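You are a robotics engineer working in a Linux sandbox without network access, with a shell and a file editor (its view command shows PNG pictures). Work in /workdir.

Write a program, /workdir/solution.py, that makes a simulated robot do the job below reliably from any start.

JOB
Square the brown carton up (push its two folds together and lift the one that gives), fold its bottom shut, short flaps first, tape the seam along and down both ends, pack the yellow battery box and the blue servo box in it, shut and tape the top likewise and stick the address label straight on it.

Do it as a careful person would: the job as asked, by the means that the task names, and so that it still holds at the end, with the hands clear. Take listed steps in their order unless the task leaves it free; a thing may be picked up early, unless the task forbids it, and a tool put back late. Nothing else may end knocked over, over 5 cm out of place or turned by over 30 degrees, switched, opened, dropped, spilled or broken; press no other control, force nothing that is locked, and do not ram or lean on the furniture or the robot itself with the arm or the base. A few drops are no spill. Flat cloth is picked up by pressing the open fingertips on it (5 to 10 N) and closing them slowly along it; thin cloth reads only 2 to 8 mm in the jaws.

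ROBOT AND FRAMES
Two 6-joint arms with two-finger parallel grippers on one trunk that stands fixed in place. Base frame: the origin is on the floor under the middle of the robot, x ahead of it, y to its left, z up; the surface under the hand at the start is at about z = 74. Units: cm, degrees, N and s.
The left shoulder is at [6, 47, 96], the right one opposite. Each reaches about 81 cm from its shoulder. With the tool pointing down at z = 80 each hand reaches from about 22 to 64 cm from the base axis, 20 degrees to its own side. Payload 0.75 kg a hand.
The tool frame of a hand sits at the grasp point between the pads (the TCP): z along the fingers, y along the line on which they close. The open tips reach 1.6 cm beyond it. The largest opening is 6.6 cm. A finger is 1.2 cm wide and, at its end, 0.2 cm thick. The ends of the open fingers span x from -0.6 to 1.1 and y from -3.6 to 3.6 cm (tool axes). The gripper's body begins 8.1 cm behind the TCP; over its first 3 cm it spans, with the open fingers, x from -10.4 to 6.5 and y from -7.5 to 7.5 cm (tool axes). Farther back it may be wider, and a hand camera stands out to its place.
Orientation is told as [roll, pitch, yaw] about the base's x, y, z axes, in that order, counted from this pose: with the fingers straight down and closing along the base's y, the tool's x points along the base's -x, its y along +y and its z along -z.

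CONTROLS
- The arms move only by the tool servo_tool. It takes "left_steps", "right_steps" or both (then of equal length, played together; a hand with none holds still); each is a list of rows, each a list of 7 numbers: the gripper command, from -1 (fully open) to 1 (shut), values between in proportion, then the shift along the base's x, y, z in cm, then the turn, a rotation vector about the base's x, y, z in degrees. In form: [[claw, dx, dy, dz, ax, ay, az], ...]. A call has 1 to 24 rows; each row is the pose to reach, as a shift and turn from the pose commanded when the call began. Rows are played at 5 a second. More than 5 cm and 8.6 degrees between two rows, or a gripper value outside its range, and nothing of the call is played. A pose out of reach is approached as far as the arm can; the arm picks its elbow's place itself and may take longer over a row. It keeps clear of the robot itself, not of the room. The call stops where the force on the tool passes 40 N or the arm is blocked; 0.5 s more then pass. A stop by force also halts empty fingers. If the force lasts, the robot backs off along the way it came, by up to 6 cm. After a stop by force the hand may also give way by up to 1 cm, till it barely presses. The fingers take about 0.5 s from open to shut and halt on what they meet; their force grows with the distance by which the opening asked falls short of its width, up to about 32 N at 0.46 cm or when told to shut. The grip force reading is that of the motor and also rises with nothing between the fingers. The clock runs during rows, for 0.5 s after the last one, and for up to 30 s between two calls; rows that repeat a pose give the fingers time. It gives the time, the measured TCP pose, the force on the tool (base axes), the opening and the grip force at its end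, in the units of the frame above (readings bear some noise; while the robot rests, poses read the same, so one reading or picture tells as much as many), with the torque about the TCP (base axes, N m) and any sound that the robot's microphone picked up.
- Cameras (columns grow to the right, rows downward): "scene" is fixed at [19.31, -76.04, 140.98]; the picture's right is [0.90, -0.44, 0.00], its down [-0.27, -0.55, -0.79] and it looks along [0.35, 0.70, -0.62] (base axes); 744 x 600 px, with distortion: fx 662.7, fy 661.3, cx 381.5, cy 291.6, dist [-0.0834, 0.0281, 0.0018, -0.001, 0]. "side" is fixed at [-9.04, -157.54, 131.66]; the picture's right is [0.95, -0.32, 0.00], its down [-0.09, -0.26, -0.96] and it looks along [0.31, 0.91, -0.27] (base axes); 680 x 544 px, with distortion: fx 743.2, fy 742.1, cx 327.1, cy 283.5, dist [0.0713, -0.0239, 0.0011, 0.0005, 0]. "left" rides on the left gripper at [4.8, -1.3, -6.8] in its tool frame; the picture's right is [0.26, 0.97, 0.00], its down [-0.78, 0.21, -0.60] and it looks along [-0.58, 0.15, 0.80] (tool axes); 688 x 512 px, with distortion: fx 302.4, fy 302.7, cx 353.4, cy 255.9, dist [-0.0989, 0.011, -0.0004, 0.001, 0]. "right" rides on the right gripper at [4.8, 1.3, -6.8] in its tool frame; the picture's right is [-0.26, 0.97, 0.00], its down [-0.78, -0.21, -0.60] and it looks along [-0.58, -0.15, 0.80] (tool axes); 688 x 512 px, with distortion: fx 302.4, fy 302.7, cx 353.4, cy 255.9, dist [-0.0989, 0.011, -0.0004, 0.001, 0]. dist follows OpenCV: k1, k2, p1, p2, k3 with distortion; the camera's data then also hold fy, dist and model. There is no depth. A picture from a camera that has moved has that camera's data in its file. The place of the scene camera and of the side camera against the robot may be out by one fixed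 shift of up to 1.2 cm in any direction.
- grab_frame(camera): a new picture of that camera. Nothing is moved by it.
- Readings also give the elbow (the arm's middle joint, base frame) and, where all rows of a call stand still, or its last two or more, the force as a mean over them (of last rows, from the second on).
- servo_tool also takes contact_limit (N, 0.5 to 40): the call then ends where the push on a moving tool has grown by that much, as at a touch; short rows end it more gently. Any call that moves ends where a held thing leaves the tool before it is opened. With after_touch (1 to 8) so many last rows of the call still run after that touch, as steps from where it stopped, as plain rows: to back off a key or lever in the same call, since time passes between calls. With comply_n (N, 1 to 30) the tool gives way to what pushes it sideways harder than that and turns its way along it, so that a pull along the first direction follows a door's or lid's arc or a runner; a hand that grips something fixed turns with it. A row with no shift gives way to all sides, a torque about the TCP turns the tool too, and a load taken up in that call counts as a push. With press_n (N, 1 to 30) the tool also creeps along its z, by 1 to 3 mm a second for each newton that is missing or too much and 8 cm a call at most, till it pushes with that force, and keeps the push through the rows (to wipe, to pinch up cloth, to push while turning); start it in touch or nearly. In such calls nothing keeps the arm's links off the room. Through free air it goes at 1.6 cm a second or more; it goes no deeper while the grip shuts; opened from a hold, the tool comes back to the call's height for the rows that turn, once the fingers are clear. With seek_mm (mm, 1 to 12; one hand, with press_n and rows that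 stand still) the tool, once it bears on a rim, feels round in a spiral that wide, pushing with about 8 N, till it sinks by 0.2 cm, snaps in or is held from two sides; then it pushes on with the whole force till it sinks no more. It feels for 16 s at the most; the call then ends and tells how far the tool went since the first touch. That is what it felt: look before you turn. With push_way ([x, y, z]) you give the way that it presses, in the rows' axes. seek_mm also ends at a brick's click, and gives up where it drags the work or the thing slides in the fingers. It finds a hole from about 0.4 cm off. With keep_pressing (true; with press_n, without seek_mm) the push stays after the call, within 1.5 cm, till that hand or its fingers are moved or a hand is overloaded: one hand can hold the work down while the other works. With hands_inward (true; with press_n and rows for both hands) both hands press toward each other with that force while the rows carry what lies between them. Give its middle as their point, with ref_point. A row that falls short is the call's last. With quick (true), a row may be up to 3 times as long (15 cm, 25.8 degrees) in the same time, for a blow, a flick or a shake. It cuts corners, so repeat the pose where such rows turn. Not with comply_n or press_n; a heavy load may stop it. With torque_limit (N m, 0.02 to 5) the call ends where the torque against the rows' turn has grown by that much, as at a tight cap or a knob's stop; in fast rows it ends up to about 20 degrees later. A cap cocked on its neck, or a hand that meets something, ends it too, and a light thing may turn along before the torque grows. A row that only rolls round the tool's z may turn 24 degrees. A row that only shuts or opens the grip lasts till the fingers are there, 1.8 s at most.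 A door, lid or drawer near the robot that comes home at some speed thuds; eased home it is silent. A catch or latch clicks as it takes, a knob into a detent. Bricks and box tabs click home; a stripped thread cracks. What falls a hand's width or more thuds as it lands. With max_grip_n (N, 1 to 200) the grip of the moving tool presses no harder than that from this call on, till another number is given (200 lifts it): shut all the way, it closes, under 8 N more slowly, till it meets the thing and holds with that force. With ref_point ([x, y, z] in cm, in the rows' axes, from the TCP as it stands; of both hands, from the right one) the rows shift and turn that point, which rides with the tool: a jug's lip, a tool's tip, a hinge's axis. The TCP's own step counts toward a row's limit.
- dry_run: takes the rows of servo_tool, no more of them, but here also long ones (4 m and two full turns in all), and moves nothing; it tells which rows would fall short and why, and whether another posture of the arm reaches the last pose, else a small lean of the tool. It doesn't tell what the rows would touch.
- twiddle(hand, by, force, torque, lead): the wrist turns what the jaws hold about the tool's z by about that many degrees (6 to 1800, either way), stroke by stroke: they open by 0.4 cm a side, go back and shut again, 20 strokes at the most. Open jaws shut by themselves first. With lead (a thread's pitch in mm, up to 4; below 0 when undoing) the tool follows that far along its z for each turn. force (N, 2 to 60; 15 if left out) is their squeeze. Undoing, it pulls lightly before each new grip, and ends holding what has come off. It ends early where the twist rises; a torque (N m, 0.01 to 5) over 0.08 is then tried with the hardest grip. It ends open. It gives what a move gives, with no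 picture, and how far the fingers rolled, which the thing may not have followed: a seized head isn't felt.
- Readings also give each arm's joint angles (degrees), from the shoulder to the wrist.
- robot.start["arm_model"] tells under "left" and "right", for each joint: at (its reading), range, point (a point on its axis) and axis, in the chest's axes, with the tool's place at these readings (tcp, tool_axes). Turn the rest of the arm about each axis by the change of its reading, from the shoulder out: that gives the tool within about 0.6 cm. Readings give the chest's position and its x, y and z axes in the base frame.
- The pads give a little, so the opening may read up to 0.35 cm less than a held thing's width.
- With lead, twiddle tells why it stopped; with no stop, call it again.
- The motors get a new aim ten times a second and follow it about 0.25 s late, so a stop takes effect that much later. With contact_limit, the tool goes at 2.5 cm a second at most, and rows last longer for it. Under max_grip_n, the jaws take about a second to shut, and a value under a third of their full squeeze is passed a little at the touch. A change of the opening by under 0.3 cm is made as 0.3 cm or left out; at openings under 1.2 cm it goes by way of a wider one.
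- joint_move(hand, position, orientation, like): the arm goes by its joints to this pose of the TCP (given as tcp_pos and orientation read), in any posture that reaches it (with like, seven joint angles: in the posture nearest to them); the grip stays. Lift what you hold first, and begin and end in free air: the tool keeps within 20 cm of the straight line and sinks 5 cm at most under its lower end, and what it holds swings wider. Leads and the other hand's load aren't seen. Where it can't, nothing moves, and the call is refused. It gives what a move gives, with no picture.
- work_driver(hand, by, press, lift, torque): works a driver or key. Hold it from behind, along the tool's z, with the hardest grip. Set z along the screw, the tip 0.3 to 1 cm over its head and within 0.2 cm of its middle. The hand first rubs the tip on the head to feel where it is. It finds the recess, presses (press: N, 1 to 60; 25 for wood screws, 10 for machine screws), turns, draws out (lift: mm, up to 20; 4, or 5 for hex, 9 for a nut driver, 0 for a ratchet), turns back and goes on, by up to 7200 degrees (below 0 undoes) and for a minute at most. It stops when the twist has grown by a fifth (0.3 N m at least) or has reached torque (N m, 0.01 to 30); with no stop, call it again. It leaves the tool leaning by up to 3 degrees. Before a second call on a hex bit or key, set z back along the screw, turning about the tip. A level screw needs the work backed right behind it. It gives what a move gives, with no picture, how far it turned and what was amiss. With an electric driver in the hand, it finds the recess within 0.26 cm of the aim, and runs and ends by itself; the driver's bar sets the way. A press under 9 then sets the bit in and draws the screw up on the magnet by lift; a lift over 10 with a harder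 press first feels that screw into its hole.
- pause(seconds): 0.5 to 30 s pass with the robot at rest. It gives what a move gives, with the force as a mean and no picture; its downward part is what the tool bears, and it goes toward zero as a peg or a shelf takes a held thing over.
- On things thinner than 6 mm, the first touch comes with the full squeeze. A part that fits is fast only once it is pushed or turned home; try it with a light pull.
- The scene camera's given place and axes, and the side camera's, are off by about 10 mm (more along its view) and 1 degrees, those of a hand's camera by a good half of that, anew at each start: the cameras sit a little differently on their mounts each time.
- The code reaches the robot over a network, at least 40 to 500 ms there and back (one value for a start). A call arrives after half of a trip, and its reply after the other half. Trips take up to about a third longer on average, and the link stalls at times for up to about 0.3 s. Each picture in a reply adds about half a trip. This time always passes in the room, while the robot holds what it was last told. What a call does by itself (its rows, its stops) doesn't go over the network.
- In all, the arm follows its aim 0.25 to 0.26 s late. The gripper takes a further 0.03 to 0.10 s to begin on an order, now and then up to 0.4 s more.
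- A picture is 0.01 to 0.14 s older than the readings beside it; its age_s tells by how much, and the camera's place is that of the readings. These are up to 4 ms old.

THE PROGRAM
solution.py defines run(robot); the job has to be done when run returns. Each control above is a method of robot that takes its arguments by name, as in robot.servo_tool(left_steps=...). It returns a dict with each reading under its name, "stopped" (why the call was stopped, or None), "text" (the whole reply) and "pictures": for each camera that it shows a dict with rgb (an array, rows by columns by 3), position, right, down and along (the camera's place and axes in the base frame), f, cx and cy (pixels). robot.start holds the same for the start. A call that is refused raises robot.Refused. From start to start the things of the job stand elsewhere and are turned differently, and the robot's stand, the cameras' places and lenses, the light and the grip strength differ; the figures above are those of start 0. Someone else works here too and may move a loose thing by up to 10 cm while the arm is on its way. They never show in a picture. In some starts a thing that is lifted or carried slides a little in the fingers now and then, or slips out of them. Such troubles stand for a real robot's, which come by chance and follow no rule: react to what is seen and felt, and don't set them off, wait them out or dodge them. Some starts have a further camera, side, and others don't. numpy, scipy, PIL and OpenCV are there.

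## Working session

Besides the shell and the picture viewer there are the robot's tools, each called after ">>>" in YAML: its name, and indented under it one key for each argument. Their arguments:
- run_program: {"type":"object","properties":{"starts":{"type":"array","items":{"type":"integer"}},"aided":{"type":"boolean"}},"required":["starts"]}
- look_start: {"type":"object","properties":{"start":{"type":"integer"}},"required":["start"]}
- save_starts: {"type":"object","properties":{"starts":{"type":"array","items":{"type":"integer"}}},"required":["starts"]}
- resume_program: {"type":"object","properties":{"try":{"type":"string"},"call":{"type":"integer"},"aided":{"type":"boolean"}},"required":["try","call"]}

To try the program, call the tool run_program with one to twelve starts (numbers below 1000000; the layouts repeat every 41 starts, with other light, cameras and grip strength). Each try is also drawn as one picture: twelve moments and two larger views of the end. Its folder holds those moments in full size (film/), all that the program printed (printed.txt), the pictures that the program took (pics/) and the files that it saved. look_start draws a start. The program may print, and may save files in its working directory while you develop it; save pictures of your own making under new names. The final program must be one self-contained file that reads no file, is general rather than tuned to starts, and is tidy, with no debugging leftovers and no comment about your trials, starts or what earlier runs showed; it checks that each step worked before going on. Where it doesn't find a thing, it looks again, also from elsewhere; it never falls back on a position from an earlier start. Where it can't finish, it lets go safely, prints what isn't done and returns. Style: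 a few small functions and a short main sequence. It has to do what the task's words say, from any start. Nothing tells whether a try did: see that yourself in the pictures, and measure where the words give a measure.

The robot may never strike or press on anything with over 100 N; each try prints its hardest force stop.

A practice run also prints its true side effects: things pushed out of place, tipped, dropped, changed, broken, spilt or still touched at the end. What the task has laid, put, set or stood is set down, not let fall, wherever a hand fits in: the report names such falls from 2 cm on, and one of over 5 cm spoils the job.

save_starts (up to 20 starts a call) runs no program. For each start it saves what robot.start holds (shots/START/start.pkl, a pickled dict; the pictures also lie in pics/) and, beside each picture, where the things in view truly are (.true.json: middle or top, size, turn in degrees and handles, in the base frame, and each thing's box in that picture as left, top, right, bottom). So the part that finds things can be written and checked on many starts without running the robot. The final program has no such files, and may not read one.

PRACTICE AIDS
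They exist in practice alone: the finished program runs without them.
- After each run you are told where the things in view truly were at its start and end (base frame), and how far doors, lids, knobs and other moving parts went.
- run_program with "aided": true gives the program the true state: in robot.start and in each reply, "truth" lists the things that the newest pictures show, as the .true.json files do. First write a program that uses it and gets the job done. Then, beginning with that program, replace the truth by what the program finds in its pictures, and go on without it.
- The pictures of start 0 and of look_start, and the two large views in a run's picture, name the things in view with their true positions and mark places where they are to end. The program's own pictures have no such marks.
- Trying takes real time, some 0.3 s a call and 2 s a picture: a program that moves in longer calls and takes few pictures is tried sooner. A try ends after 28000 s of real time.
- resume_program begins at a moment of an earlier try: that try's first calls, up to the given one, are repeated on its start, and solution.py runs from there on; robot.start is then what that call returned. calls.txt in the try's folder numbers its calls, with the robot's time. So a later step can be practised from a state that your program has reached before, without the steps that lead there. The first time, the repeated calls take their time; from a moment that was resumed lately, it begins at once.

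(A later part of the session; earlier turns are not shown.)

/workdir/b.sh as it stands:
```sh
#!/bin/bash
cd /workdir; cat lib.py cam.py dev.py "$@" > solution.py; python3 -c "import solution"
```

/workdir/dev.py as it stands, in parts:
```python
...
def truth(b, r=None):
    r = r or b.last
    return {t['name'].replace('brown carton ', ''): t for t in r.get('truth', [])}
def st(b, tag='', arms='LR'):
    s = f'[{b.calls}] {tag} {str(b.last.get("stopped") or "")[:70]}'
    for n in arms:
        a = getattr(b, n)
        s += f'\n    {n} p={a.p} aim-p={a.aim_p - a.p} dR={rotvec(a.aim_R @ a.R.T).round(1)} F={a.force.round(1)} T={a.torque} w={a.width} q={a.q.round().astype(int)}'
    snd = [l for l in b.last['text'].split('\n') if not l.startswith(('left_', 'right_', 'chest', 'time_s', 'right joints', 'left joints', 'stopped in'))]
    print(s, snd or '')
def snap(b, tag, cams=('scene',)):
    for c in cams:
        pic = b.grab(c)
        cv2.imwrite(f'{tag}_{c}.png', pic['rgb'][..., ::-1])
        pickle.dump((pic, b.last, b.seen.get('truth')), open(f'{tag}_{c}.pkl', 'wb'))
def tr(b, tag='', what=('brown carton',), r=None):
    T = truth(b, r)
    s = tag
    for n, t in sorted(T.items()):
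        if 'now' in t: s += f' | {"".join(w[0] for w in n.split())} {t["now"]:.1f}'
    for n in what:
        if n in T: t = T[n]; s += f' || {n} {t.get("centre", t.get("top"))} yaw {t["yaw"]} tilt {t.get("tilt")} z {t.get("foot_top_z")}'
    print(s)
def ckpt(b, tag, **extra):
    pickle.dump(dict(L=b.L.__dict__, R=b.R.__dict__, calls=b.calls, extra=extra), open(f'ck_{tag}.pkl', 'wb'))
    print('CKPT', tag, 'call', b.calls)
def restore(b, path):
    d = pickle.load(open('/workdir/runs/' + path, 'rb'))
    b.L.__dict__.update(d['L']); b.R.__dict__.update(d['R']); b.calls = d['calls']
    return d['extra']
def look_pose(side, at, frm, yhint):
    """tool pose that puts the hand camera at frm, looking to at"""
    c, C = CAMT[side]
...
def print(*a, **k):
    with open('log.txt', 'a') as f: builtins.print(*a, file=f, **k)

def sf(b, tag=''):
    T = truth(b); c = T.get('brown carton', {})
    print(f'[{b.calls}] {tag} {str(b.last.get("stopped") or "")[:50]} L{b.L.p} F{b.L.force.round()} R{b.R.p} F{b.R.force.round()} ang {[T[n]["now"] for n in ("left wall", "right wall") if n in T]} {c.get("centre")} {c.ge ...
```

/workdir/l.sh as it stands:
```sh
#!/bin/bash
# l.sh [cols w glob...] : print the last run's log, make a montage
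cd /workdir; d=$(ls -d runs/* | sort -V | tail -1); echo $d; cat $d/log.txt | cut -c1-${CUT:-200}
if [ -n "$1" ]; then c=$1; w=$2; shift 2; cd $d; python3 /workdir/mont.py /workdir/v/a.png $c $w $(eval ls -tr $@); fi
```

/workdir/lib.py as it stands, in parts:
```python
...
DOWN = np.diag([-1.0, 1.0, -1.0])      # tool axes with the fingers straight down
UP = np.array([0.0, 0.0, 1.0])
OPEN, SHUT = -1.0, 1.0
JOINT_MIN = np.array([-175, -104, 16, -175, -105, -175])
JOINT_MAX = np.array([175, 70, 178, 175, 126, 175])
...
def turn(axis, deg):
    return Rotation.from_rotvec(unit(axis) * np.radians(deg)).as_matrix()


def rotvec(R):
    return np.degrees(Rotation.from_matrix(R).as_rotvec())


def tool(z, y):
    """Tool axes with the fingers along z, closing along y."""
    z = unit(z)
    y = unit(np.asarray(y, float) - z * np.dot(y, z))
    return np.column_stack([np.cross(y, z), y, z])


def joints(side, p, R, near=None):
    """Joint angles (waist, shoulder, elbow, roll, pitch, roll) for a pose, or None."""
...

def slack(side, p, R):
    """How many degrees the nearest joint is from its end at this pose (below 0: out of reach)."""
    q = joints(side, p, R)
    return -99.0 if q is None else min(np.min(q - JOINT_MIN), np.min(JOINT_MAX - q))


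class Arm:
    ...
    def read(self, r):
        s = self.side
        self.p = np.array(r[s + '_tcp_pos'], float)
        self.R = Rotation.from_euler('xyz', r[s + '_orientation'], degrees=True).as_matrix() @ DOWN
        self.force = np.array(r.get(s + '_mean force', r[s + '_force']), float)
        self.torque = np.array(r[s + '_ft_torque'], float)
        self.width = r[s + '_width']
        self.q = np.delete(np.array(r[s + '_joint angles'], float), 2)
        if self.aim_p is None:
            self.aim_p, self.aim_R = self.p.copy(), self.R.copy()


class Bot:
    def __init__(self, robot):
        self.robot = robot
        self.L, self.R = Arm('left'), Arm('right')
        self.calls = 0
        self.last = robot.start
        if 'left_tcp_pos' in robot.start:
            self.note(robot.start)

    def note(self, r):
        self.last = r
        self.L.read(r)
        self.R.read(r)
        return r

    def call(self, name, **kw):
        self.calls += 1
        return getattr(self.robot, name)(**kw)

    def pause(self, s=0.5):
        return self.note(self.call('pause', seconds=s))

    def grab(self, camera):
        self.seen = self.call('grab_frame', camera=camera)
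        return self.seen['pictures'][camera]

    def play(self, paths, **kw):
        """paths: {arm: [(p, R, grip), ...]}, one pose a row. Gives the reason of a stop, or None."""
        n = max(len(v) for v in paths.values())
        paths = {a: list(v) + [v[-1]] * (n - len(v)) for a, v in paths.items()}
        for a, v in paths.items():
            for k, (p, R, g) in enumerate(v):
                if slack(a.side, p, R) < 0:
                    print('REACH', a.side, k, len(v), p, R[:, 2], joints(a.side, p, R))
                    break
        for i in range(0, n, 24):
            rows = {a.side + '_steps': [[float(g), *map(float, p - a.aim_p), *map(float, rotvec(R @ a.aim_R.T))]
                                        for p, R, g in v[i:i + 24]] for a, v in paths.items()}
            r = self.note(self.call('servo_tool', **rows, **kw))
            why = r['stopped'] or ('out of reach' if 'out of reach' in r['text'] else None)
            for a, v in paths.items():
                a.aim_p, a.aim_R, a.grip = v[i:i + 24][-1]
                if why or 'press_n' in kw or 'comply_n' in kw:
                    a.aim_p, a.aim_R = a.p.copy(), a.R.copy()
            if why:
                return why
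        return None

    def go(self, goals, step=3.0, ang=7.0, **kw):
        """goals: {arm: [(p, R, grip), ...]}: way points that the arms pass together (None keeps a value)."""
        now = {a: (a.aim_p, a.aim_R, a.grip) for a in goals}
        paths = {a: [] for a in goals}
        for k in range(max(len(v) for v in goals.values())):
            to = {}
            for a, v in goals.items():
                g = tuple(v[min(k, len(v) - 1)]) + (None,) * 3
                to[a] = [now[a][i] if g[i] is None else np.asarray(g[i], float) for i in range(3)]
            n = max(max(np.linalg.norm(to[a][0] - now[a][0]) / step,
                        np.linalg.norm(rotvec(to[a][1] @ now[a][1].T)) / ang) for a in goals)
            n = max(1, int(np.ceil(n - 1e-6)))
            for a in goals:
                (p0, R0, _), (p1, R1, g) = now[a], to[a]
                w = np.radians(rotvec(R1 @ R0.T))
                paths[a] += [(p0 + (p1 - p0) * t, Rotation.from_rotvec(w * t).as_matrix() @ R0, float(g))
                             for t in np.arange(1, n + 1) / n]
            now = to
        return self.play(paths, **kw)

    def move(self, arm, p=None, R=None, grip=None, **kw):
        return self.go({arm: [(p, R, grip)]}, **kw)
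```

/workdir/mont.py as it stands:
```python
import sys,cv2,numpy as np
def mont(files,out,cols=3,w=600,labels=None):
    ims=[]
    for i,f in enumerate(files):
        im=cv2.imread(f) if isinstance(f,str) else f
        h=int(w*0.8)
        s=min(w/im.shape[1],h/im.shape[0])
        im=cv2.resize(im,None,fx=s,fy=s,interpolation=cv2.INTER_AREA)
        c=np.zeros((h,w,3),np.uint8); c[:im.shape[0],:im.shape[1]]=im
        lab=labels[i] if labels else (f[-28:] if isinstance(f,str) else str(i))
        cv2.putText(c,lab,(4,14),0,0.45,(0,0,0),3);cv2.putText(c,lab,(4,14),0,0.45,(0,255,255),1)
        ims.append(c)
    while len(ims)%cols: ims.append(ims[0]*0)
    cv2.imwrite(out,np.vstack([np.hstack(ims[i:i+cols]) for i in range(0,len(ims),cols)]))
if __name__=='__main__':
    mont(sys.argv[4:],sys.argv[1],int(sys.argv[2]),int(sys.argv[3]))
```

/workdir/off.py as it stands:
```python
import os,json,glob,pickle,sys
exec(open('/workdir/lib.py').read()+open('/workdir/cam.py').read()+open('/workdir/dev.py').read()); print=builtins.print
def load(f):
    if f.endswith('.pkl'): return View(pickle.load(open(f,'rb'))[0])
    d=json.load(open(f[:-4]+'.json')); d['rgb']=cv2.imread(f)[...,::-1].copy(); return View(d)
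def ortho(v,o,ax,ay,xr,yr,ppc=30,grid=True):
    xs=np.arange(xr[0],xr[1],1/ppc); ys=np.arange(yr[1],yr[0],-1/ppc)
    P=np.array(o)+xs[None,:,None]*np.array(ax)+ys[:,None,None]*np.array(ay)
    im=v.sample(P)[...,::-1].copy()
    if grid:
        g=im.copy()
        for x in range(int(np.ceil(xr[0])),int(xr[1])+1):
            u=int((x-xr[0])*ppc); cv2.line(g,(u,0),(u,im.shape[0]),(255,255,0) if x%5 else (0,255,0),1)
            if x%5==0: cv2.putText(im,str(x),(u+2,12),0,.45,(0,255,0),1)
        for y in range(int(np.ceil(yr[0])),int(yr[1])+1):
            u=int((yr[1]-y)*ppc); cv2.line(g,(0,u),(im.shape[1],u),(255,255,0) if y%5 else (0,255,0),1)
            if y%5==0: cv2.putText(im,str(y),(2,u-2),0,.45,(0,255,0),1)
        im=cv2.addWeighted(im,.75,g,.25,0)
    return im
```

View /workdir/v/a.png

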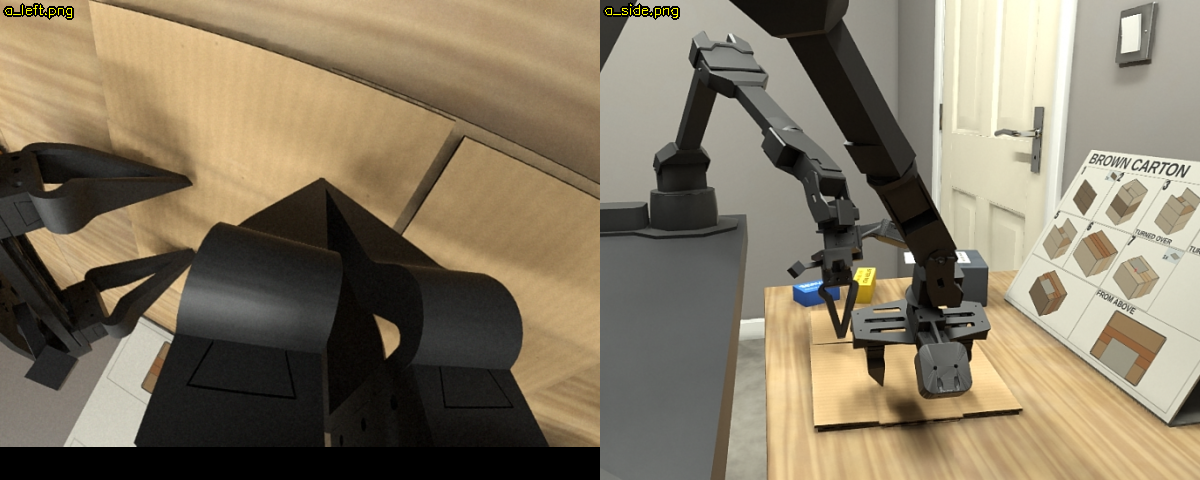

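```bash
cd /workdir; cat > fit.py <<'E'
from off import *
import matplotlib
E
python3 -c "import matplotlib" 2>&1; cat > fit.py <<'E'
from off import *
W=280;H=200
img=np.full((4*H,6*W,3),255,np.uint8); r=0
for run in ('020_start13','020_start27'):
  D=pickle.load(open(f'runs/{run}/D.pkl','rb'))
  for side in ('left','right'):
    prev=None
    for i in range(6):
        cv2.rectangle(img,(i*W,r*H),(i*W+W,r*H+H),(0,0,0)); cv2.line(img,(i*W,r*H+H//2),(i*W+W,r*H+H//2),(200,200,200)); cv2.line(img,(i*W+W//2,r*H),(i*W+W//2,r*H+H),(200,200,200))
        for y in (-1,1): cv2.line(img,(i*W,r*H+H//2+40*y),(i*W+W,r*H+H//2+40*y),(230,230,230))
    for d in D:
        if d['side']!=side: continue
        q=joints(side,d['p'],d['R'],d['q']); qa=joints(side,d['aim_p'],d['aim_R'],d['q'])
        if prev is not None and d['kind']=='move':
            mv=qa-prev; 
        if prev is not None:
          for i in range(6):
            x=np.clip(mv[i],-9,9); y=qa[i]-q[i]
            cv2.circle(img,(int(i*W+W/2+x*15),int(r*H+H/2-y*40)),2,(0,0,255) if d['kind']=='move' else (255,0,0),-1)
        prev=q
    r+=1
cv2.imwrite('v/a.png',img)
E
python3 fit.py
```

```text
Traceback (most recent call last):
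  File "<string>", line 1, in <module>
    import matplotlib
ModuleNotFoundError: No module named 'matplotlib'
```

View /workdir/v/a.png

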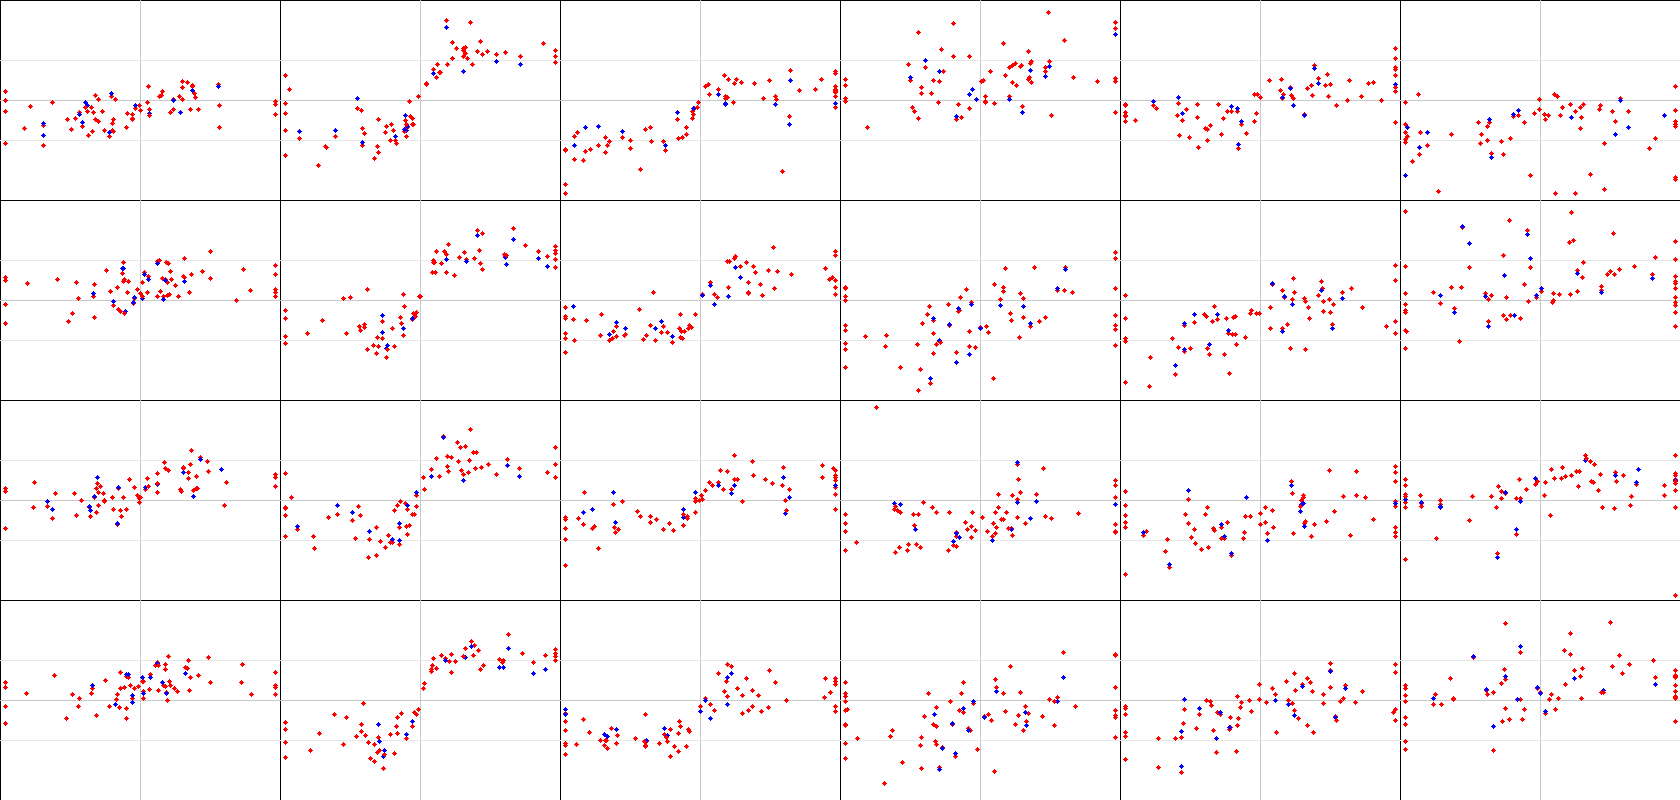

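```bash
cd /workdir; python3 - <<'E'
s=open('lib.py').read()
s=s.replace('''def slack(side''','''def forward(side, q):
    """The tool's pose at these joint angles."""
    s = 1 if side == 'right' else -1
    a1, a2, a3, a4, a5, a6 = q * np.array([s, 1, 1, s, 1, s])
    upper = turn(UP, a1) @ turn(Y, a2)
    fore = upper @ turn(Y, a3)
    R = fore @ turn(UP, a4) @ turn(Y, a5) @ turn(UP, a6)
    return np.array([6, -47 * s, 96]) + upper @ [5.95, 0, 30] + 30 * fore[:, 2] + 20 * R[:, 2], R


def slack(side''')
s=s.replace("UP = np.array([0.0, 0.0, 1.0])","X, Y, UP = np.eye(3)")
s=s.replace("JOINT_MIN =","FRICTION = np.array([0.25, 1.0, 0.6, 0, 0.3, 0])   # degrees by which each joint trails its command\nJOINT_MIN =",1)
s=s.replace('''        if self.aim_p is None:
            self.aim_p, self.aim_R = self.p.copy(), self.R.copy()
''','''        if self.aim_p is None:
            self.rest()

    def rest(self):
        """Aim and command are where the tool is."""
        self.aim_p = self.cmd_p = self.p
        self.aim_R = self.cmd_R = self.R
        self.lead = np.zeros(6)

    def sync(self):
        """In free air, what the tool misses its aim by is an error in the command: the next move makes up for it."""
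        self.cmd_p = self.cmd_p + self.p - self.aim_p
        self.cmd_R = self.R @ self.aim_R.T @ self.cmd_R

    def rows(self, path, lead):
        """Rows for servo_tool; with lead, each joint is sent ahead by what its friction holds it back."""
        rows, p0, R0 = [], self.cmd_p, self.cmd_R
        q0 = joints(self.side, self.aim_p, self.aim_R, self.q)
        for p, R, grip in path:
            self.aim_p, self.aim_R, self.grip = p, R, grip
            q = joints(self.side, p, R, q0)
            if q is not None:
                if lead and q0 is not None:
                    self.lead = np.clip(self.lead + 8 * FRICTION * (q - q0), -FRICTION, FRICTION)
                p, R = forward(self.side, q + self.lead)
            self.cmd_p, self.cmd_R, q0 = p, R, q
            rows.append([float(grip), *map(float, p - p0), *map(float, rotvec(R @ R0.T))])
        return rows
''')
a=s.index("        for i in range(0, n, 24):"); e=s.index("    def go(self")
s=s[:a]+'''        feels = 'press_n' in kw or 'comply_n' in kw
        for i in range(0, n, 24):
            rows = {a.side + '_steps': a.rows(v[i:i + 24], lead and not feels) for a, v in paths.items()}
            r = self.note(self.call('servo_tool', **rows, **kw))
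            why = r['stopped'] or ('out of reach' if 'out of reach' in r['text'] else None)
            if why or feels:
                for a in paths:
                    a.rest()
            if why:
                return why
        if free:
            for a in paths:
                a.sync()
        return None

'''+s[e:]
s=s.replace("def play(self, paths, **kw):","def play(self, paths, free=False, lead=True, **kw):")
s=s.replace("step=3.0, ang=7.0","step=2.5, ang=5.5")
open('lib.py','w').write(s)
s=open('dev.py').read()
s=s.replace("b.calls = d['calls']\n","b.calls = d['calls']\n    for a in (b.L, b.R):\n        if 'cmd_p' not in d[a.side[0].upper()]: a.cmd_p, a.cmd_R, a.lead = a.aim_p, a.aim_R, np.zeros(6)\n")
open('dev.py','w').write(s)
E
cat > e.py <<'E'
def run(robot):
    b = Bot(robot); L, R = b.L, b.R
    rng = np.random.default_rng(0); E = {}
    for k in range(8):
        base = {}
        for a, s in ((L, 1), (R, -1)):
            while True:
                p = np.array([rng.uniform(28, 45), s * rng.uniform(14, 35), rng.uniform(90, 96)])
                Rm = turn(UP, rng.uniform(-40, 40)) @ tool([rng.uniform(-.2, .5), -s * rng.uniform(-.1, .7), -1], [0, 1, 0])
                if slack(a.side, p, Rm) > 12: break
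            base[a] = (p, Rm)
        for j in range(7):
            sc = 1.5 if j < 4 else 0.4
            g = {a: [((p if j < 4 else a.aim_p) + rng.normal(size=3) * sc, Rm)] for a, (p, Rm) in base.items()}
            b.go(g, free=j == 0, step=2.5 if j == 0 else 0.7)
            for a in (L, R): E.setdefault((a.side, min(j, 1) + (j > 3)), []).append(np.r_[a.p - a.aim_p, rotvec(a.R @ a.aim_R.T)])
    for k, v in E.items(): print(k, np.mean(v, 0), np.std(v, 0))
E
./b.sh e.py
```

```text
(no output)
```

>>> run_program:
  starts: [13]
  aided: true

```text
start 13: the program ran to its end; ended at 112 s after 56 calls; force stops 0; side effects: none; picture: runs/023_start13/film.png
truly, at the start (base frame, cm): brown carton middle [37.1, 2.3, 74.2], turned -90.0 degrees; yellow battery box middle [39.3, 23.6, 75.7], turned -106.0 degrees; brown carton inside top [33.2, 2.3, 81.3], turned -90.0 degrees; blue servo box middle [30.3, 22.1, 75.4], turned 24.0 degrees; address label middle [51.9, 19.0, 81.5], turned -102.0 degrees; brown carton back bottom flap middle [29.0, -11.7, 75.1], turned to 0.0 degrees (shut 90.0, open 0.0); brown carton back wall middle [37.1, -11.7, 75.1], turned to 178.0 degrees (shut 90.0, open 0.0); brown carton right bottom flap middle [29.4, -14.7, 74.4], turned to -0.0 degrees (shut 90.0, open 0.0); brown carton front bottom flap middle [29.0, 2.3, 74.2], turned to 0.0 degrees (shut 90.0, open 0.0); brown carton left bottom flap middle [29.4, 5.3, 74.8], turned to 0.0 degrees (shut 90.0, open 0.0); brown carton right wall middle [37.2, -14.8, 74.4], turned to 2.0 degrees (shut 90.0, open 0.0); brown carton left wall middle [37.1, 5.3, 74.8], turned to 2.0 degrees (shut 90.0, open 0.0); brown carton back top flap middle [45.3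, -11.7, 75.1], turned to 0.0 degrees (shut 90.0, open 0.0); brown carton right top flap middle [44.9, -14.7, 74.4], turned to -0.0 degrees (shut 90.0, open 0.0); brown carton front top flap middle [45.3, 2.3, 74.2], turned to 0.0 degrees (shut 90.0, open 0.0); brown carton left top flap middle [44.9, 5.3, 74.8], turned to 0.0 degrees (shut 90.0, open 0.0)
truly, at the end (base frame, cm): brown carton middle [37.1, 2.3, 74.2], turned -90.0 degrees; yellow battery box middle [39.3, 23.6, 75.7], turned -106.0 degrees; brown carton inside top [33.2, 2.3, 81.3], turned -90.0 degrees; blue servo box middle [30.3, 22.1, 75.4], turned 24.0 degrees; address label middle [51.9, 19.0, 81.5], turned -102.0 degrees; red tape gun middle [42.9, -31.5, 76.9], turned -1.0 degrees; brown carton right top flap middle [44.9, -14.7, 74.4], turned to -0.0 degrees (shut 90.0, open 0.0); brown carton right wall middle [37.2, -14.8, 74.4], turned to 2.0 degrees (shut 90.0, open 0.0); brown carton back top flap middle [45.3, -11.7, 75.1], turned to 0.0 degrees (shut 90.0, open 0.0); brown carton back wall middle [37.1, -11.7, 75.1], turned to 178.0 degrees (shut 90.0, open 0.0); brown carton right bottom flap middle [29.4, -14.7, 74.4], turned to -0.0 degrees (shut 90.0, open 0.0); brown carton back bottom flap middle [29.0, -11.7, 75.1], turned to 0.0 degrees (shut 90.0, open 0.0); brown carton left bottom flap middle [29.4, 5.3, 74.8], turned to 0.0 degrees (shut 90.0, open 0.0); brown carton left wall middle [37.1, 5.3, 74.8], turned to 2.0 degrees (shut 90.0, open 0.0); label feeder middle [54.4, 18.5, 77.7], turned -102.0 degrees; brown carton left top flap middle [44.9, 5.3, 74.8], turned to 0.0 degrees (shut 90.0, open 0.0)
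truly, parts that move: brown carton back bottom flap turns from 90 (shut) to 0 (open) degrees: 0 at the start, 0 to 0 on the way, 0 at the end; brown carton back wall turns from 90 (shut) to 0 (open) degrees: 178 at the start, 178 to 178 on the way, 178 at the end; brown carton right bottom flap turns from 90 (shut) to 0 (open) degrees: -0 at the start, -0 to -0 on the way, -0 at the end; brown carton front bottom flap turns from 90 (shut) to 0 (open) degrees: 0 at the start, 0 to 0 on the way, 0 at the end; brown carton left bottom flap turns from 90 (shut) to 0 (open) degrees: 0 at the start, 0 to 0 on the way, 0 at the end; brown carton right wall turns from 90 (shut) to 0 (open) degrees: 2 at the start, 2 to 2 on the way, 2 at the end; brown carton left wall turns from 90 (shut) to 0 (open) degrees: 2 at the start, 2 to 2 on the way, 2 at the end; brown carton back top flap turns from 90 (shut) to 0 (open) degrees: 0 at the start, 0 to 0 on the way, 0 at the end
```

```bash
cd /workdir; ./l.sh
```

```text
runs/023_start13
('left', 0) [-0.03  0.02 -0.    0.29  0.36 -0.15] [0.24 0.22 0.13 0.85 0.71 0.68]
('right', 0) [-0.05 -0.02  0.02 -0.16  0.32  0.02] [0.1  0.19 0.27 0.97 0.68 0.37]
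('left', 1) [ 0.05  0.   -0.02 -0.05 -0.08  0.1 ] [0.1  0.12 0.14 0.28 0.25 0.42]
('right', 1) [ 0.05  0.02 -0.02 -0.05  0.06  0.01] [0.14 0.13 0.17 0.24 0.17 0.42]
('left', 2) [ 0.01  0.03 -0.01 -0.01  0.    0.12] [0.15 0.11 0.15 0.33 0.21 0.42]
('right', 2) [ 0.    0.07 -0.06 -0.07  0.13  0.  ] [0.11 0.16 0.2  0.36 0.25 0.4 ]
```

```bash
cd /workdir
cat > e.py <<'E'
def run(robot):
    b = Bot(robot); L, R = b.L, b.R
    x = restore(b, '016_start13/ck_a.pkl'); c, u = x['c'], x['u']; h = np.cross(UP, u)
    b.go({L: [(L.p + 6 * UP, None)], R: [(R.p + 1 * u + 3 * UP, None)]})
    def P(a, d, z): return c + a * u + d * h + z * UP
    def pose(tip, Rm): return tip - 1.6 * Rm[:, 2], Rm
    RL = tool(-UP + 0.55 * u, -u); RR = tool(-UP - 0.7 * u, -u)
    b.go({L: [(*pose(P(-11.3, 0, 8), RL), SHUT), pose(P(-11.3, 0, 2), RL)], R: [(*pose(P(25.5, 0, 8), RR), SHUT), pose(P(25.5, 0, 2), RR)]}, free=True)
    z0 = {}
    for a in (L, R):
        b.move(a, a.aim_p - 4.5 * UP, step=0.4, contact_limit=4, lead=False); z0[a] = a.p[2]
    st(b, 'touch')
    for hl, hr in ((0.1, 0.4), (0.2, 0.55), (0.3, 0.7), (0.15, 0.85)):
        T = truth(b); c = np.array(T['brown carton']['centre']); c[2] = 74
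        u = turn(UP, T['brown carton']['yaw'])[:, 0]; h = np.cross(UP, u)
        gl = pose(P(-11.3, 0, 0), RL)[0]; gl[2] = z0[L] + hl
        gr = pose(P(25.5, 0, 0), RR)[0]; gr[2] = z0[R] + hr
        b.go({L: [(gl - 1.5 * u + 0.5 * UP, RL), (gl - 0.7 * u + 0.2 * UP, RL)], R: [(gr + 1.5 * u, RR), (gr + 0.7 * u, RR)]}, free=True, step=0.7)
        b.go({L: [(gl, None)], R: [(gr, None)]}, step=0.3)
        sf(b, f'--- {hl} {hr} {z0[L]:.2f} {z0[R]:.2f}')
        for d in (0.6, 0.4, 0.3, 0.3, 0.3, 0.3):
            why = b.go({L: [(L.aim_p + d * u, None)], R: [(R.aim_p - d * u, None)]}, step=0.3); sf(b)
            if why or truth(b)['right wall']['now'] > 5 or R.force @ u > 26: break
        if truth(b)['right wall']['now'] > 5: break
    snap(b, 'b', ['scene'])
E
./b.sh e.py
```

```text
(no output)
```

>>> resume_program:
  try: "016_start13"
  call: 15
  aided: true

```text
start 13: the program ran to its end; ended at 86 s after 37 calls; force stops 0; side effects: parcel is still touched; parcel right is still touched; parcel back is still touched; parcel left is still touched; picture: runs/024_start13/film.png
truly, at the start (base frame, cm): brown carton middle [37.1, 2.3, 74.2], turned -90.0 degrees; yellow battery box middle [39.3, 23.6, 75.7], turned -106.0 degrees; brown carton inside top [33.2, 2.3, 81.3], turned -90.0 degrees; blue servo box middle [30.3, 22.1, 75.4], turned 24.0 degrees; address label middle [51.9, 19.0, 81.5], turned -102.0 degrees; brown carton back bottom flap middle [29.0, -11.7, 75.1], turned to 0.0 degrees (shut 90.0, open 0.0); brown carton back wall middle [37.1, -11.7, 75.1], turned to 178.0 degrees (shut 90.0, open 0.0); brown carton right bottom flap middle [29.4, -14.7, 74.4], turned to -0.0 degrees (shut 90.0, open 0.0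); brown carton front bottom flap middle [29.0, 2.3, 74.2], turned to 0.0 degrees (shut 90.0, open 0.0); brown carton left bottom flap middle [29.4, 5.3, 74.8], turned to 0.0 degrees (shut 90.0, open 0.0); brown carton right wall middle [37.2, -14.8, 74.4], turned to 2.0 degrees (shut 90.0, open 0.0); brown carton left wall middle [37.1, 5.3, 74.8], turned to 2.0 degrees (shut 90.0, open 0.0); brown carton back top flap middle [45.3, -11.7, 75.1], turned to 0.0 degrees (shut 90.0, open 0.0); brown carton right top flap middle [44.9, -14.7, 74.4], turned to -0.0 degrees (shut 90.0, open 0.0); brown carton front top flap middle [45.3, 2.3, 74.2], turned to 0.0 degrees (shut 90.0, open 0.0); brown carton left top flap middle [44.9, 5.3, 74.8], turned to 0.0 degrees (shut 90.0, open 0.0)
truly, at the end (base frame, cm): brown carton middle [38.1, 2.3, 74.2], turned -93.0 degrees; yellow battery box middle [39.4, 23.8, 75.7], turned -107.0 degrees; brown carton inside top [34.2, 2.6, 81.4], turned -93.0 degrees; blue servo box middle [30.3, 22.1, 75.4], turned 24.0 degrees; address label middle [51.9, 19.0, 81.5], turned -102.0 degrees; brown carton left wall middle [38.3, 5.3, 74.8], turned to 2.0 degrees (shut 90.0, open 0.0); brown carton right wall middle [37.1, -14.6, 74.4], turned to 2.0 degrees (shut 90.0, open 0.0); brown carton left bottom flap middle [30.6, 5.8, 74.8], turned to 0.4 degrees (shut 90.0, open 0.0); brown carton back wall middle [37.3, -11.6, 75.1], turned to 178.0 degrees (shut 90.0, open 0.0); brown carton right top flap middle [44.8, -15.1, 74.4], turned to 0.3 degrees (shut 90.0, open 0.0); brown carton right bottom flap middle [29.4, -14.2, 74.4], turned to 0.0 degrees (shut 90.0, open 0.0); brown carton left top flap middle [46.0, 4.9, 74.8],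 turned to 0.0 degrees (shut 90.0, open 0.0); brown carton front bottom flap middle [30.0, 2.8, 74.2], turned to 0.0 degrees (shut 90.0, open 0.0); brown carton back top flap middle [45.4, -12.1, 75.1], turned to 0.0 degrees (shut 90.0, open 0.0); brown carton back bottom flap middle [29.2, -11.1, 75.1], turned to 0.0 degrees (shut 90.0, open 0.0); brown carton front top flap middle [46.2, 1.9, 74.2], turned to 0.3 degrees (shut 90.0, open 0.0)
truly, parts that move: brown carton back bottom flap turns from 90 (shut) to 0 (open) degrees: 0 at the start, 0 to 0 on the way, 0 at the end; brown carton back wall turns from 90 (shut) to 0 (open) degrees: 178 at the start, 178 to 178 on the way, 178 at the end; brown carton right bottom flap turns from 90 (shut) to 0 (open) degrees: -0 at the start, -0 to -0 on the way, 0 at the end; brown carton front bottom flap turns from 90 (shut) to 0 (open) degrees: 0 at the start, 0 to 0 on the way, 0 at the end; brown carton left bottom flap turns from 90 (shut) to 0 (open) degrees: 0 at the start, 0 to 0.4 on the way, 0.4 at the end; brown carton right wall turns from 90 (shut) to 0 (open) degrees: 2 at the start, 2 to 2 on the way, 2 at the end; brown carton left wall turns from 90 (shut) to 0 (open) degrees: 2 at the start, 2 to 2 on the way, 2 at the end; brown carton back top flap turns from 90 (shut) to 0 (open) degrees: 0 at the start, 0 to 0 on the way, 0 at the end
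```

```bash
cd /workdir; ./l.sh
```

```text
runs/024_start13
[19] touch stopped in row 9 (right hand): the force on the tool changed by as muc
    L p=[37.16 14.49 76.08] aim-p=[ 0.01 -0.01  0.  ] dR=[0. 0. 0.] F=[ 0.4 -0.2  0. ] T=[-0.01  0.02 -0.02] w=0.0 q=[ 36  33 112  55  28 -12]
    R p=[ 37.3  -24.    75.34] aim-p=[0. 0. 0.] dR=[0. 0. 0.] F=[ 0.9 -1.   5.2] T=[-0.03 -0.04 -0.04] w=0.0 q=[ 20  31 124  73  35 -46] 
[21] --- 0.1 0.4 76.08 75.34  L[36.99 14.2  76.16] F[-5.  5.  4.] R[ 36.97 -24.27  75.69] F[-4. -2.  4.] ang [2.0, 2.0] [37.1, 2.2, 74.2] -90.0 tilt 0
[22]   L[37.11 13.68 76.21] F[-6.  4.  4.] R[ 37.08 -23.73  75.7 ] F[-5. -3.  5.] ang [2.0, 2.0] [37.1, 2.2, 74.2] -90.0 tilt 0
[23]   L[37.1  13.21 76.19] F[-5.  5.  3.] R[ 37.02 -23.28  75.72] F[-6. -2.  3.] ang [2.0, 2.0] [37.1, 2.2, 74.2] -90.0 tilt 0
[24]   L[37.15 13.12 76.1 ] F[-6.  8.  4.] R[ 37.09 -23.21  75.71] F[-6. -5.  4.] ang [2.0, 2.0] [37.2, 2.2, 74.2] -90.0 tilt 0
[25]   L[37.26 13.04 76.1 ] F[-7. 12.  7.] R[ 37.23 -23.2   75.53] F[-6. -9.  5.] ang [2.0, 2.0] [37.3, 2.1, 74.2] -90.0 tilt 0
[26]   L[37.32 13.05 76.09] F[-8. 16. 10.] R[ 37.31 -23.19  75.52] F[ -7. -15.   8.] ang [2.0, 2.0] [37.4, 2.1, 74.2] -90.0 tilt 0
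[27]   L[37.44 12.97 76.11] F[-11.  21.  14.] R[ 37.38 -23.14  75.51] F[ -8. -19.   9.] ang [2.0, 2.0] [37.5, 2.2, 74.2] -90.0 tilt 0
[29] --- 0.2 0.55 76.08 75.34  L[37.55 14.34 76.26] F[-6.  4.  4.] R[ 37.36 -24.2   75.68] F[-5. -3.  4.] ang [2.0, 2.0] [37.4, 3.4, 74.3] -91.0 tilt 1
[30]   L[37.49 13.7  76.36] F[-6.  5.  3.] R[ 37.41 -23.68  75.75] F[-5. -3.  4.] ang [2.0, 2.0] [37.4, 2.8, 74.3] -90.0 tilt 1
[31]   L[37.56 13.23 76.35] F[-6.  5.  3.] R[ 37.35 -23.28  75.69] F[-5. -3.  5.] ang [2.0, 2.0] [37.5, 2.4, 74.3] -90.0 tilt 1
[32]   L[37.55 13.13 76.29] F[-6.  8.  4.] R[ 37.44 -23.19  75.63] F[-6. -5.  6.] ang [2.0, 2.0] [37.5, 2.2, 74.3] -90.0 tilt 1
[33]   L[37.67 13.07 76.2 ] F[-6. 11.  5.] R[ 37.45 -23.12  75.48] F[-6. -8.  6.] ang [2.0, 2.0] [37.6, 2.2, 74.2] -90.0 tilt 0
[34]   L[37.72 13.07 76.18] F[-8. 16.  8.] R[ 37.49 -23.11  75.49] F[ -8. -14.   9.] ang [2.0, 2.0] [37.6, 2.2, 74.2] -90.0 tilt 0
[35]   L[37.85 13.06 76.13] F[-9. 19.  9.] R[ 37.63 -23.09  75.52] F[ -9. -19.  11.] ang [2.0, 2.0] [37.8, 2.2, 74.2] -90.0 tilt 0
[37] --- 0.3 0.7 76.08 75.34  L[37.84 14.32 76.37] F[-4.  4.  3.] R[ 37.72 -24.17  75.96] F[-4. -3.  3.] ang [2.0, 2.0] [37.2, 3.4, 74.3] -94.0 tilt 1
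[38]   L[37.89 13.67 76.35] F[-7.  5.  3.] R[ 37.67 -23.66  75.94] F[-4. -2.  4.] ang [2.0, 2.0] [37.2, 2.7, 74.3] -94.0 tilt 1
[39]   L[37.81 13.28 76.27] F[-6.  5.  3.] R[ 37.62 -23.23  75.87] F[-5. -3.  4.] ang [2.0, 2.0] [37.2, 2.4, 74.3] -94.0 tilt 0
[40]   L[37.94 13.19 76.23] F[-7.  9.  4.] R[ 37.7  -23.17  75.79] F[-6. -6.  4.] ang [2.0, 2.0] [37.3, 2.3, 74.2] -94.0 tilt 0
[41]   L[38.03 13.19 76.13] F[-7. 12.  5.] R[ 37.8  -23.17  75.77] F[-6. -9.  6.] ang [2.0, 2.0] [37.4, 2.3, 74.2] -94.0 tilt 0
[42]   L[38.14 13.16 76.11] F[-9. 18.  8.] R[ 38.03 -23.16  75.79] F[ -6. -15.   8.] ang [2.0, 2.0] [37.6, 2.3, 74.2] -93.0 tilt 0
[43]   L[38.23 13.15 76.1 ] F[-10.  21.  10.] R[ 38.15 -23.13  75.77] F[ -7. -18.   9.] ang [2.0, 2.0] [37.7, 2.3, 74.2] -93.0 tilt 0
[45] --- 0.15 0.85 76.08 75.34  L[38.53 14.43 76.23] F[-6.  5.  3.] R[ 36.44 -24.03  76.23] F[-5. -3.  4.] ang [2.0, 2.0] [37.9, 3.5, 74.2] -94.0 tilt 0
[46]   L[38.35 13.85 76.19] F[-6.  4.  3.] R[ 36.5  -23.42  76.27] F[-6. -2.  4.] ang [2.0, 2.0] [37.7, 2.9, 74.2] -93.0 tilt 0
[47]   L[38.39 13.39 76.23] F[-5.  5.  3.] R[ 36.56 -23.03  76.28] F[-5. -2.  4.] ang [2.0, 2.0] [37.8, 2.5, 74.2] -93.0 tilt 0
[48]   L[38.42 13.28 76.15] F[-6.  9.  4.] R[ 36.6  -22.99  76.24] F[-6. -7.  4.] ang [2.0, 2.0] [37.8, 2.4, 74.2] -94.0 tilt 0
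[49]   L[38.55 13.27 76.13] F[-9. 14.  8.] R[ 36.79 -22.98  76.15] F[ -8. -10.   7.] ang [2.0, 2.0] [37.9, 2.4, 74.2] -94.0 tilt 0
[50]   L[38.62 13.25 76.11] F[-11.  18.  11.] R[ 36.89 -23.    76.12] F[ -8. -17.   8.] ang [2.0, 2.0] [38.0, 2.4, 74.2] -93.0 tilt 0
[51]   L[38.69 13.21 76.13] F[-12.  23.  14.] R[ 36.97 -22.95  76.08] F[ -9. -20.  10.] ang [2.0, 2.0] [38.1, 2.3, 74.2] -93.0 tilt 0
```

```bash
cd /workdir; cat > e.py <<'E'
def run(robot):
    b = Bot(robot); L, R = b.L, b.R
    x = restore(b, '016_start13/ck_a.pkl'); c, u = x['c'], x['u']; h = np.cross(UP, u)
    b.go({L: [(L.p + 6 * UP, None)], R: [(R.p + 1 * u + 5 * UP, None)]})
    def P(a, d, z): return c + a * u + d * h + z * UP
    def pose(tip, Rm): return tip - 1.6 * Rm[:, 2], Rm
    RL = tool(-UP + 0.4 * u, -u); RR = tool(-UP - 0.55 * u, h)
    b.go({L: [(*pose(P(7.5, -13, 8), RL), SHUT), pose(P(7.5, -13, 2), RL)], R: [(*pose(P(14, 0, 8), RR), OPEN), pose(P(14, 0, 3), RR)]}, free=True)
    for a in (L, R):
        b.move(a, a.aim_p - 4.5 * UP, step=0.4, contact_limit=4, lead=False)
    st(b, 'touch'); zt = L.p[2]
    b.play({R: [(R.aim_p, RR, OPEN)] * 10}, press_n=14, push_way=[0, 0, -1], keep_pressing=True); sf(b, 'hold')
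    ckpt(b, 'a', c=c, u=u, zt=zt)
    p0 = pose(P(7.5, -13, 0), RL)[0]; p0[2] = zt + 0.2
    b.move(L, p0, RL); sf(b)
    b.move(L, p0 + 0.6 * h, step=0.3); sf(b)
    b.grab('left')
    p1 = p0 + 1.3 * h
    for al in (0, 5, 10, 20, 30, 45, 60, 75):
        t = np.radians(al)
        b.move(L, p1 + 7 * (1 - np.cos(t)) * h + 7 * np.sin(t) * UP, step=0.5); sf(b); tr(b, what=())
    snap(b, 'a', ['left', 'side'])
    ckpt(b, 'b', c=c, u=u, zt=zt)
    b.move(L, L.aim_p - 5 * h); tr(b, 'free', what=()); b.pause(3); tr(b, 'free', what=())
E
./b.sh e.py
```

```text
(no output)
```

>>> resume_program:
  try: "016_start13"
  call: 15
  aided: true

```text
start 13: the program ran to its end; ended at 62 s after 20 calls; force stops 0; side effects: parcel back is still touched; picture: runs/025_start13/film.png
truly, at the start (base frame, cm): brown carton middle [37.1, 2.3, 74.2], turned -90.0 degrees; yellow battery box middle [39.3, 23.6, 75.7], turned -106.0 degrees; brown carton inside top [33.2, 2.3, 81.3], turned -90.0 degrees; blue servo box middle [30.3, 22.1, 75.4], turned 24.0 degrees; address label middle [51.9, 19.0, 81.5], turned -102.0 degrees; brown carton back bottom flap middle [29.0, -11.7, 75.1], turned to 0.0 degrees (shut 90.0, open 0.0); brown carton back wall middle [37.1, -11.7, 75.1], turned to 178.0 degrees (shut 90.0, open 0.0); brown carton right bottom flap middle [29.4, -14.7, 74.4], turned to -0.0 degrees (shut 90.0, open 0.0); brown carton front bottom flap middle [29.0, 2.3, 74.2], turned to 0.0 degrees (shut 90.0, open 0.0); brown carton left bottom flap middle [29.4, 5.3, 74.8], turned to 0.0 degrees (shut 90.0, open 0.0); brown carton right wall middle [37.2, -14.8, 74.4], turned to 2.0 degrees (shut 90.0, open 0.0); brown carton left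 wall middle [37.1, 5.3, 74.8], turned to 2.0 degrees (shut 90.0, open 0.0); brown carton back top flap middle [45.3, -11.7, 75.1], turned to 0.0 degrees (shut 90.0, open 0.0); brown carton right top flap middle [44.9, -14.7, 74.4], turned to -0.0 degrees (shut 90.0, open 0.0); brown carton front top flap middle [45.3, 2.3, 74.2], turned to 0.0 degrees (shut 90.0, open 0.0); brown carton left top flap middle [44.9, 5.3, 74.8], turned to 0.0 degrees (shut 90.0, open 0.0)
truly, at the end (base frame, cm): brown carton middle [37.5, 2.8, 74.5], turned -89.0 degrees; yellow battery box middle [39.3, 23.6, 75.7], turned -106.0 degrees; brown carton inside top [33.6, 2.5, 81.7], turned -89.0 degrees; blue servo box middle [30.3, 22.1, 75.4], turned 24.0 degrees; address label middle [51.9, 19.0, 81.5], turned -102.0 degrees; brown carton back wall middle [37.8, -11.2, 74.9], turned to 178.0 degrees (shut 90.0, open 0.0); brown carton right wall middle [37.8, -14.2, 74.2], turned to 2.0 degrees (shut 90.0, open 0.0); brown carton back bottom flap middle [29.6, -11.3, 74.9], turned to 0.0 degrees (shut 90.0, open 0.0); brown carton right bottom flap middle [30.1, -14.3, 74.2], turned to 0.0 degrees (shut 90.0, open 0.0); brown carton back top flap middle [45.9, -11.0, 74.9], turned to 0.0 degrees (shut 90.0, open 0.0); brown carton right top flap middle [45.6, -14.0, 74.2], turned to 0.0 degrees (shut 90.0, open 0.0); brown carton front bottom flap middle [29.4, 2.7, 74.5], turned to -0.0 degrees (shut 90.0, open 0.0); brown carton left bottom flap middle [29.8, 5.7, 75.2], turned to 0.4 degrees (shut 90.0, open 0.0); brown carton front top flap middle [45.7, 3.0, 74.5], turned to 0.0 degrees (shut 90.0, open 0.0); brown carton left wall middle [37.5, 5.8, 75.3], turned to 2.0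 degrees (shut 90.0, open 0.0); brown carton left top flap middle [45.2, 5.9, 75.3], turned to 0.0 degrees (shut 90.0, open 0.0)
truly, parts that move: brown carton back bottom flap turns from 90 (shut) to 0 (open) degrees: 0 at the start, 0 to 0 on the way, 0 at the end; brown carton back wall turns from 90 (shut) to 0 (open) degrees: 178 at the start, 178 to 178 on the way, 178 at the end; brown carton right bottom flap turns from 90 (shut) to 0 (open) degrees: -0 at the start, -0 to -0 on the way, 0 at the end; brown carton front bottom flap turns from 90 (shut) to 0 (open) degrees: 0 at the start, 0 to 0 on the way, -0 at the end; brown carton left bottom flap turns from 90 (shut) to 0 (open) degrees: 0 at the start, 0 to 0.4 on the way, 0.4 at the end; brown carton right wall turns from 90 (shut) to 0 (open) degrees: 2 at the start, 2 to 2 on the way, 2 at the end; brown carton left wall turns from 90 (shut) to 0 (open) degrees: 2 at the start, 2 to 2 on the way, 2 at the end; brown carton back top flap turns from 90 (shut) to 0 (open) degrees: 0 at the start, 0 to 0 on the way, 0 at the end
```

```bash
cd /workdir; ./l.sh 2 600 'a_*.png'
```

```text
runs/025_start13
[19] touch stopped in row 4 (right hand): the force on the tool changed by as muc
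    L p=[24.24 -4.52 76.5 ] aim-p=[-0.01 -0.01  0.  ] dR=[0. 0. 0.] F=[ 0.9 -0.8  0.4] T=[ 0.03  0.14 -0.01] w=0.0 q=[68 42 88 16 31 56]
    R p=[ 36.96 -12.56  77.87] aim-p=[0. 0. 0.] dR=[0. 0. 0.] F=[-0.7  0.  -1. ] T=[ 0.01 -0.04 -0.08] w=6.6 q=[ 39  31 110  49  30  87] 
[20] hold  L[24.25 -4.52 76.51] F[ 1. -1.  0.] R[ 37.34 -12.09  76.78] F[-7. -7. 13.] ang [2.0, 2.0] [37.4, 2.7, 74.5] -89.0 tilt 2
CKPT a call 20
[21]   L[24.   -4.69 76.72] F[ 1.  1. -2.] R[ 37.35 -12.07  76.77] F[-7. -7. 17.] ang [2.0, 2.0] [37.4, 2.7, 74.5] -89.0 tilt 2
[22]   L[24.8  -4.49 76.54] F[-4.  8.  2.] R[ 37.37 -12.06  76.77] F[-8. -6. 17.] ang [2.0, 2.0] [37.4, 2.7, 74.5] -89.0 tilt 2
[24]   L[25.41 -4.55 76.52] F[-5. 10.  3.] R[ 37.39 -12.04  76.77] F[-7. -5. 17.] ang [2.0, 2.0] [37.4, 2.7, 74.5] -89.0 tilt 2
 | bbf 0.0 | btf 0.0 | bw 178.0 | fbf -0.0 | ftf 0.0 | lbf 0.4 | ltf 0.0 | lw 2.0 | rbf 0.0 | rtf 0.0 | rw 2.0
[25]   L[25.45 -4.45 76.7 ] F[ 0.  1. -4.] R[ 37.38 -12.04  76.78] F[-6. -6. 16.] ang [2.0, 2.0] [37.4, 2.7, 74.5] -89.0 tilt 2
 | bbf 0.0 | btf 0.0 | bw 178.0 | fbf -0.0 | ftf 0.0 | lbf 0.4 | ltf 0.0 | lw 2.0 | rbf 0.0 | rtf 0.0 | rw 2.0
[26]   L[25.52 -4.45 77.29] F[-1.  2. -6.] R[ 37.39 -12.03  76.78] F[-6. -5. 16.] ang [2.0, 2.0] [37.4, 2.7, 74.5] -89.0 tilt 2
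 | bbf 0.0 | btf 0.0 | bw 178.0 | fbf -0.0 | ftf 0.0 | lbf 0.4 | ltf 0.0 | lw 2.0 | rbf 0.0 | rtf 0.0 | rw 2.0
[27]   L[25.77 -4.49 78.48] F[-1.  1. -5.] R[ 37.41 -12.02  76.78] F[-5. -5. 15.] ang [2.0, 2.0] [37.5, 2.8, 74.5] -89.0 tilt 2
 | bbf 0.0 | btf 0.0 | bw 178.0 | fbf -0.0 | ftf 0.0 | lbf 0.4 | ltf 0.0 | lw 2.0 | rbf 0.0 | rtf 0.0 | rw 2.0
[28]   L[26.33 -4.54 79.52] F[-1.  1. -4.] R[ 37.42 -12.01  76.78] F[-5. -5. 15.] ang [2.0, 2.0] [37.5, 2.8, 74.5] -89.0 tilt 2
 | bbf 0.0 | btf 0.0 | bw 178.0 | fbf -0.0 | ftf 0.0 | lbf 0.4 | ltf 0.0 | lw 2.0 | rbf 0.0 | rtf 0.0 | rw 2.0
[29]   L[27.46 -4.54 81.04] F[-1.  2. -5.] R[ 37.43 -12.    76.78] F[-5. -6. 16.] ang [2.0, 2.0] [37.5, 2.8, 74.5] -89.0 tilt 2
 | bbf 0.0 | btf 0.0 | bw 178.0 | fbf -0.0 | ftf 0.0 | lbf 0.4 | ltf 0.0 | lw 2.0 | rbf 0.0 | rtf 0.0 | rw 2.0
[30]   L[29.   -4.52 82.24] F[-1.  2. -3.] R[ 37.45 -12.    76.78] F[-5. -4. 16.] ang [2.0, 2.0] [37.5, 2.8, 74.5] -89.0 tilt 2
 | bbf 0.0 | btf 0.0 | bw 178.0 | fbf -0.0 | ftf 0.0 | lbf 0.4 | ltf 0.0 | lw 2.0 | rbf 0.0 | rtf 0.0 | rw 2.0
[31]   L[30.69 -4.74 83.2 ] F[-7.  9.  1.] R[ 37.46 -11.99  76.78] F[-4. -4. 16.] ang [2.0, 2.0] [37.5, 2.8, 74.5] -89.0 tilt 2
 | bbf 0.0 | btf 0.0 | bw 178.0 | fbf -0.0 | ftf 0.0 | lbf 0.4 | ltf 0.0 | lw 2.0 | rbf 0.0 | rtf 0.0 | rw 2.0
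CKPT b call 33
free | bbf 0.0 | btf 0.0 | bw 178.0 | fbf -0.0 | ftf 0.0 | lbf 0.4 | ltf 0.0 | lw 2.0 | rbf 0.0 | rtf 0.0 | rw 2.0
free | bbf 0.0 | btf 0.0 | bw 178.0 | fbf -0.0 | ftf 0.0 | lbf 0.4 | ltf 0.0 | lw 2.0 | rbf 0.0 | rtf 0.0 | rw 2.0
```

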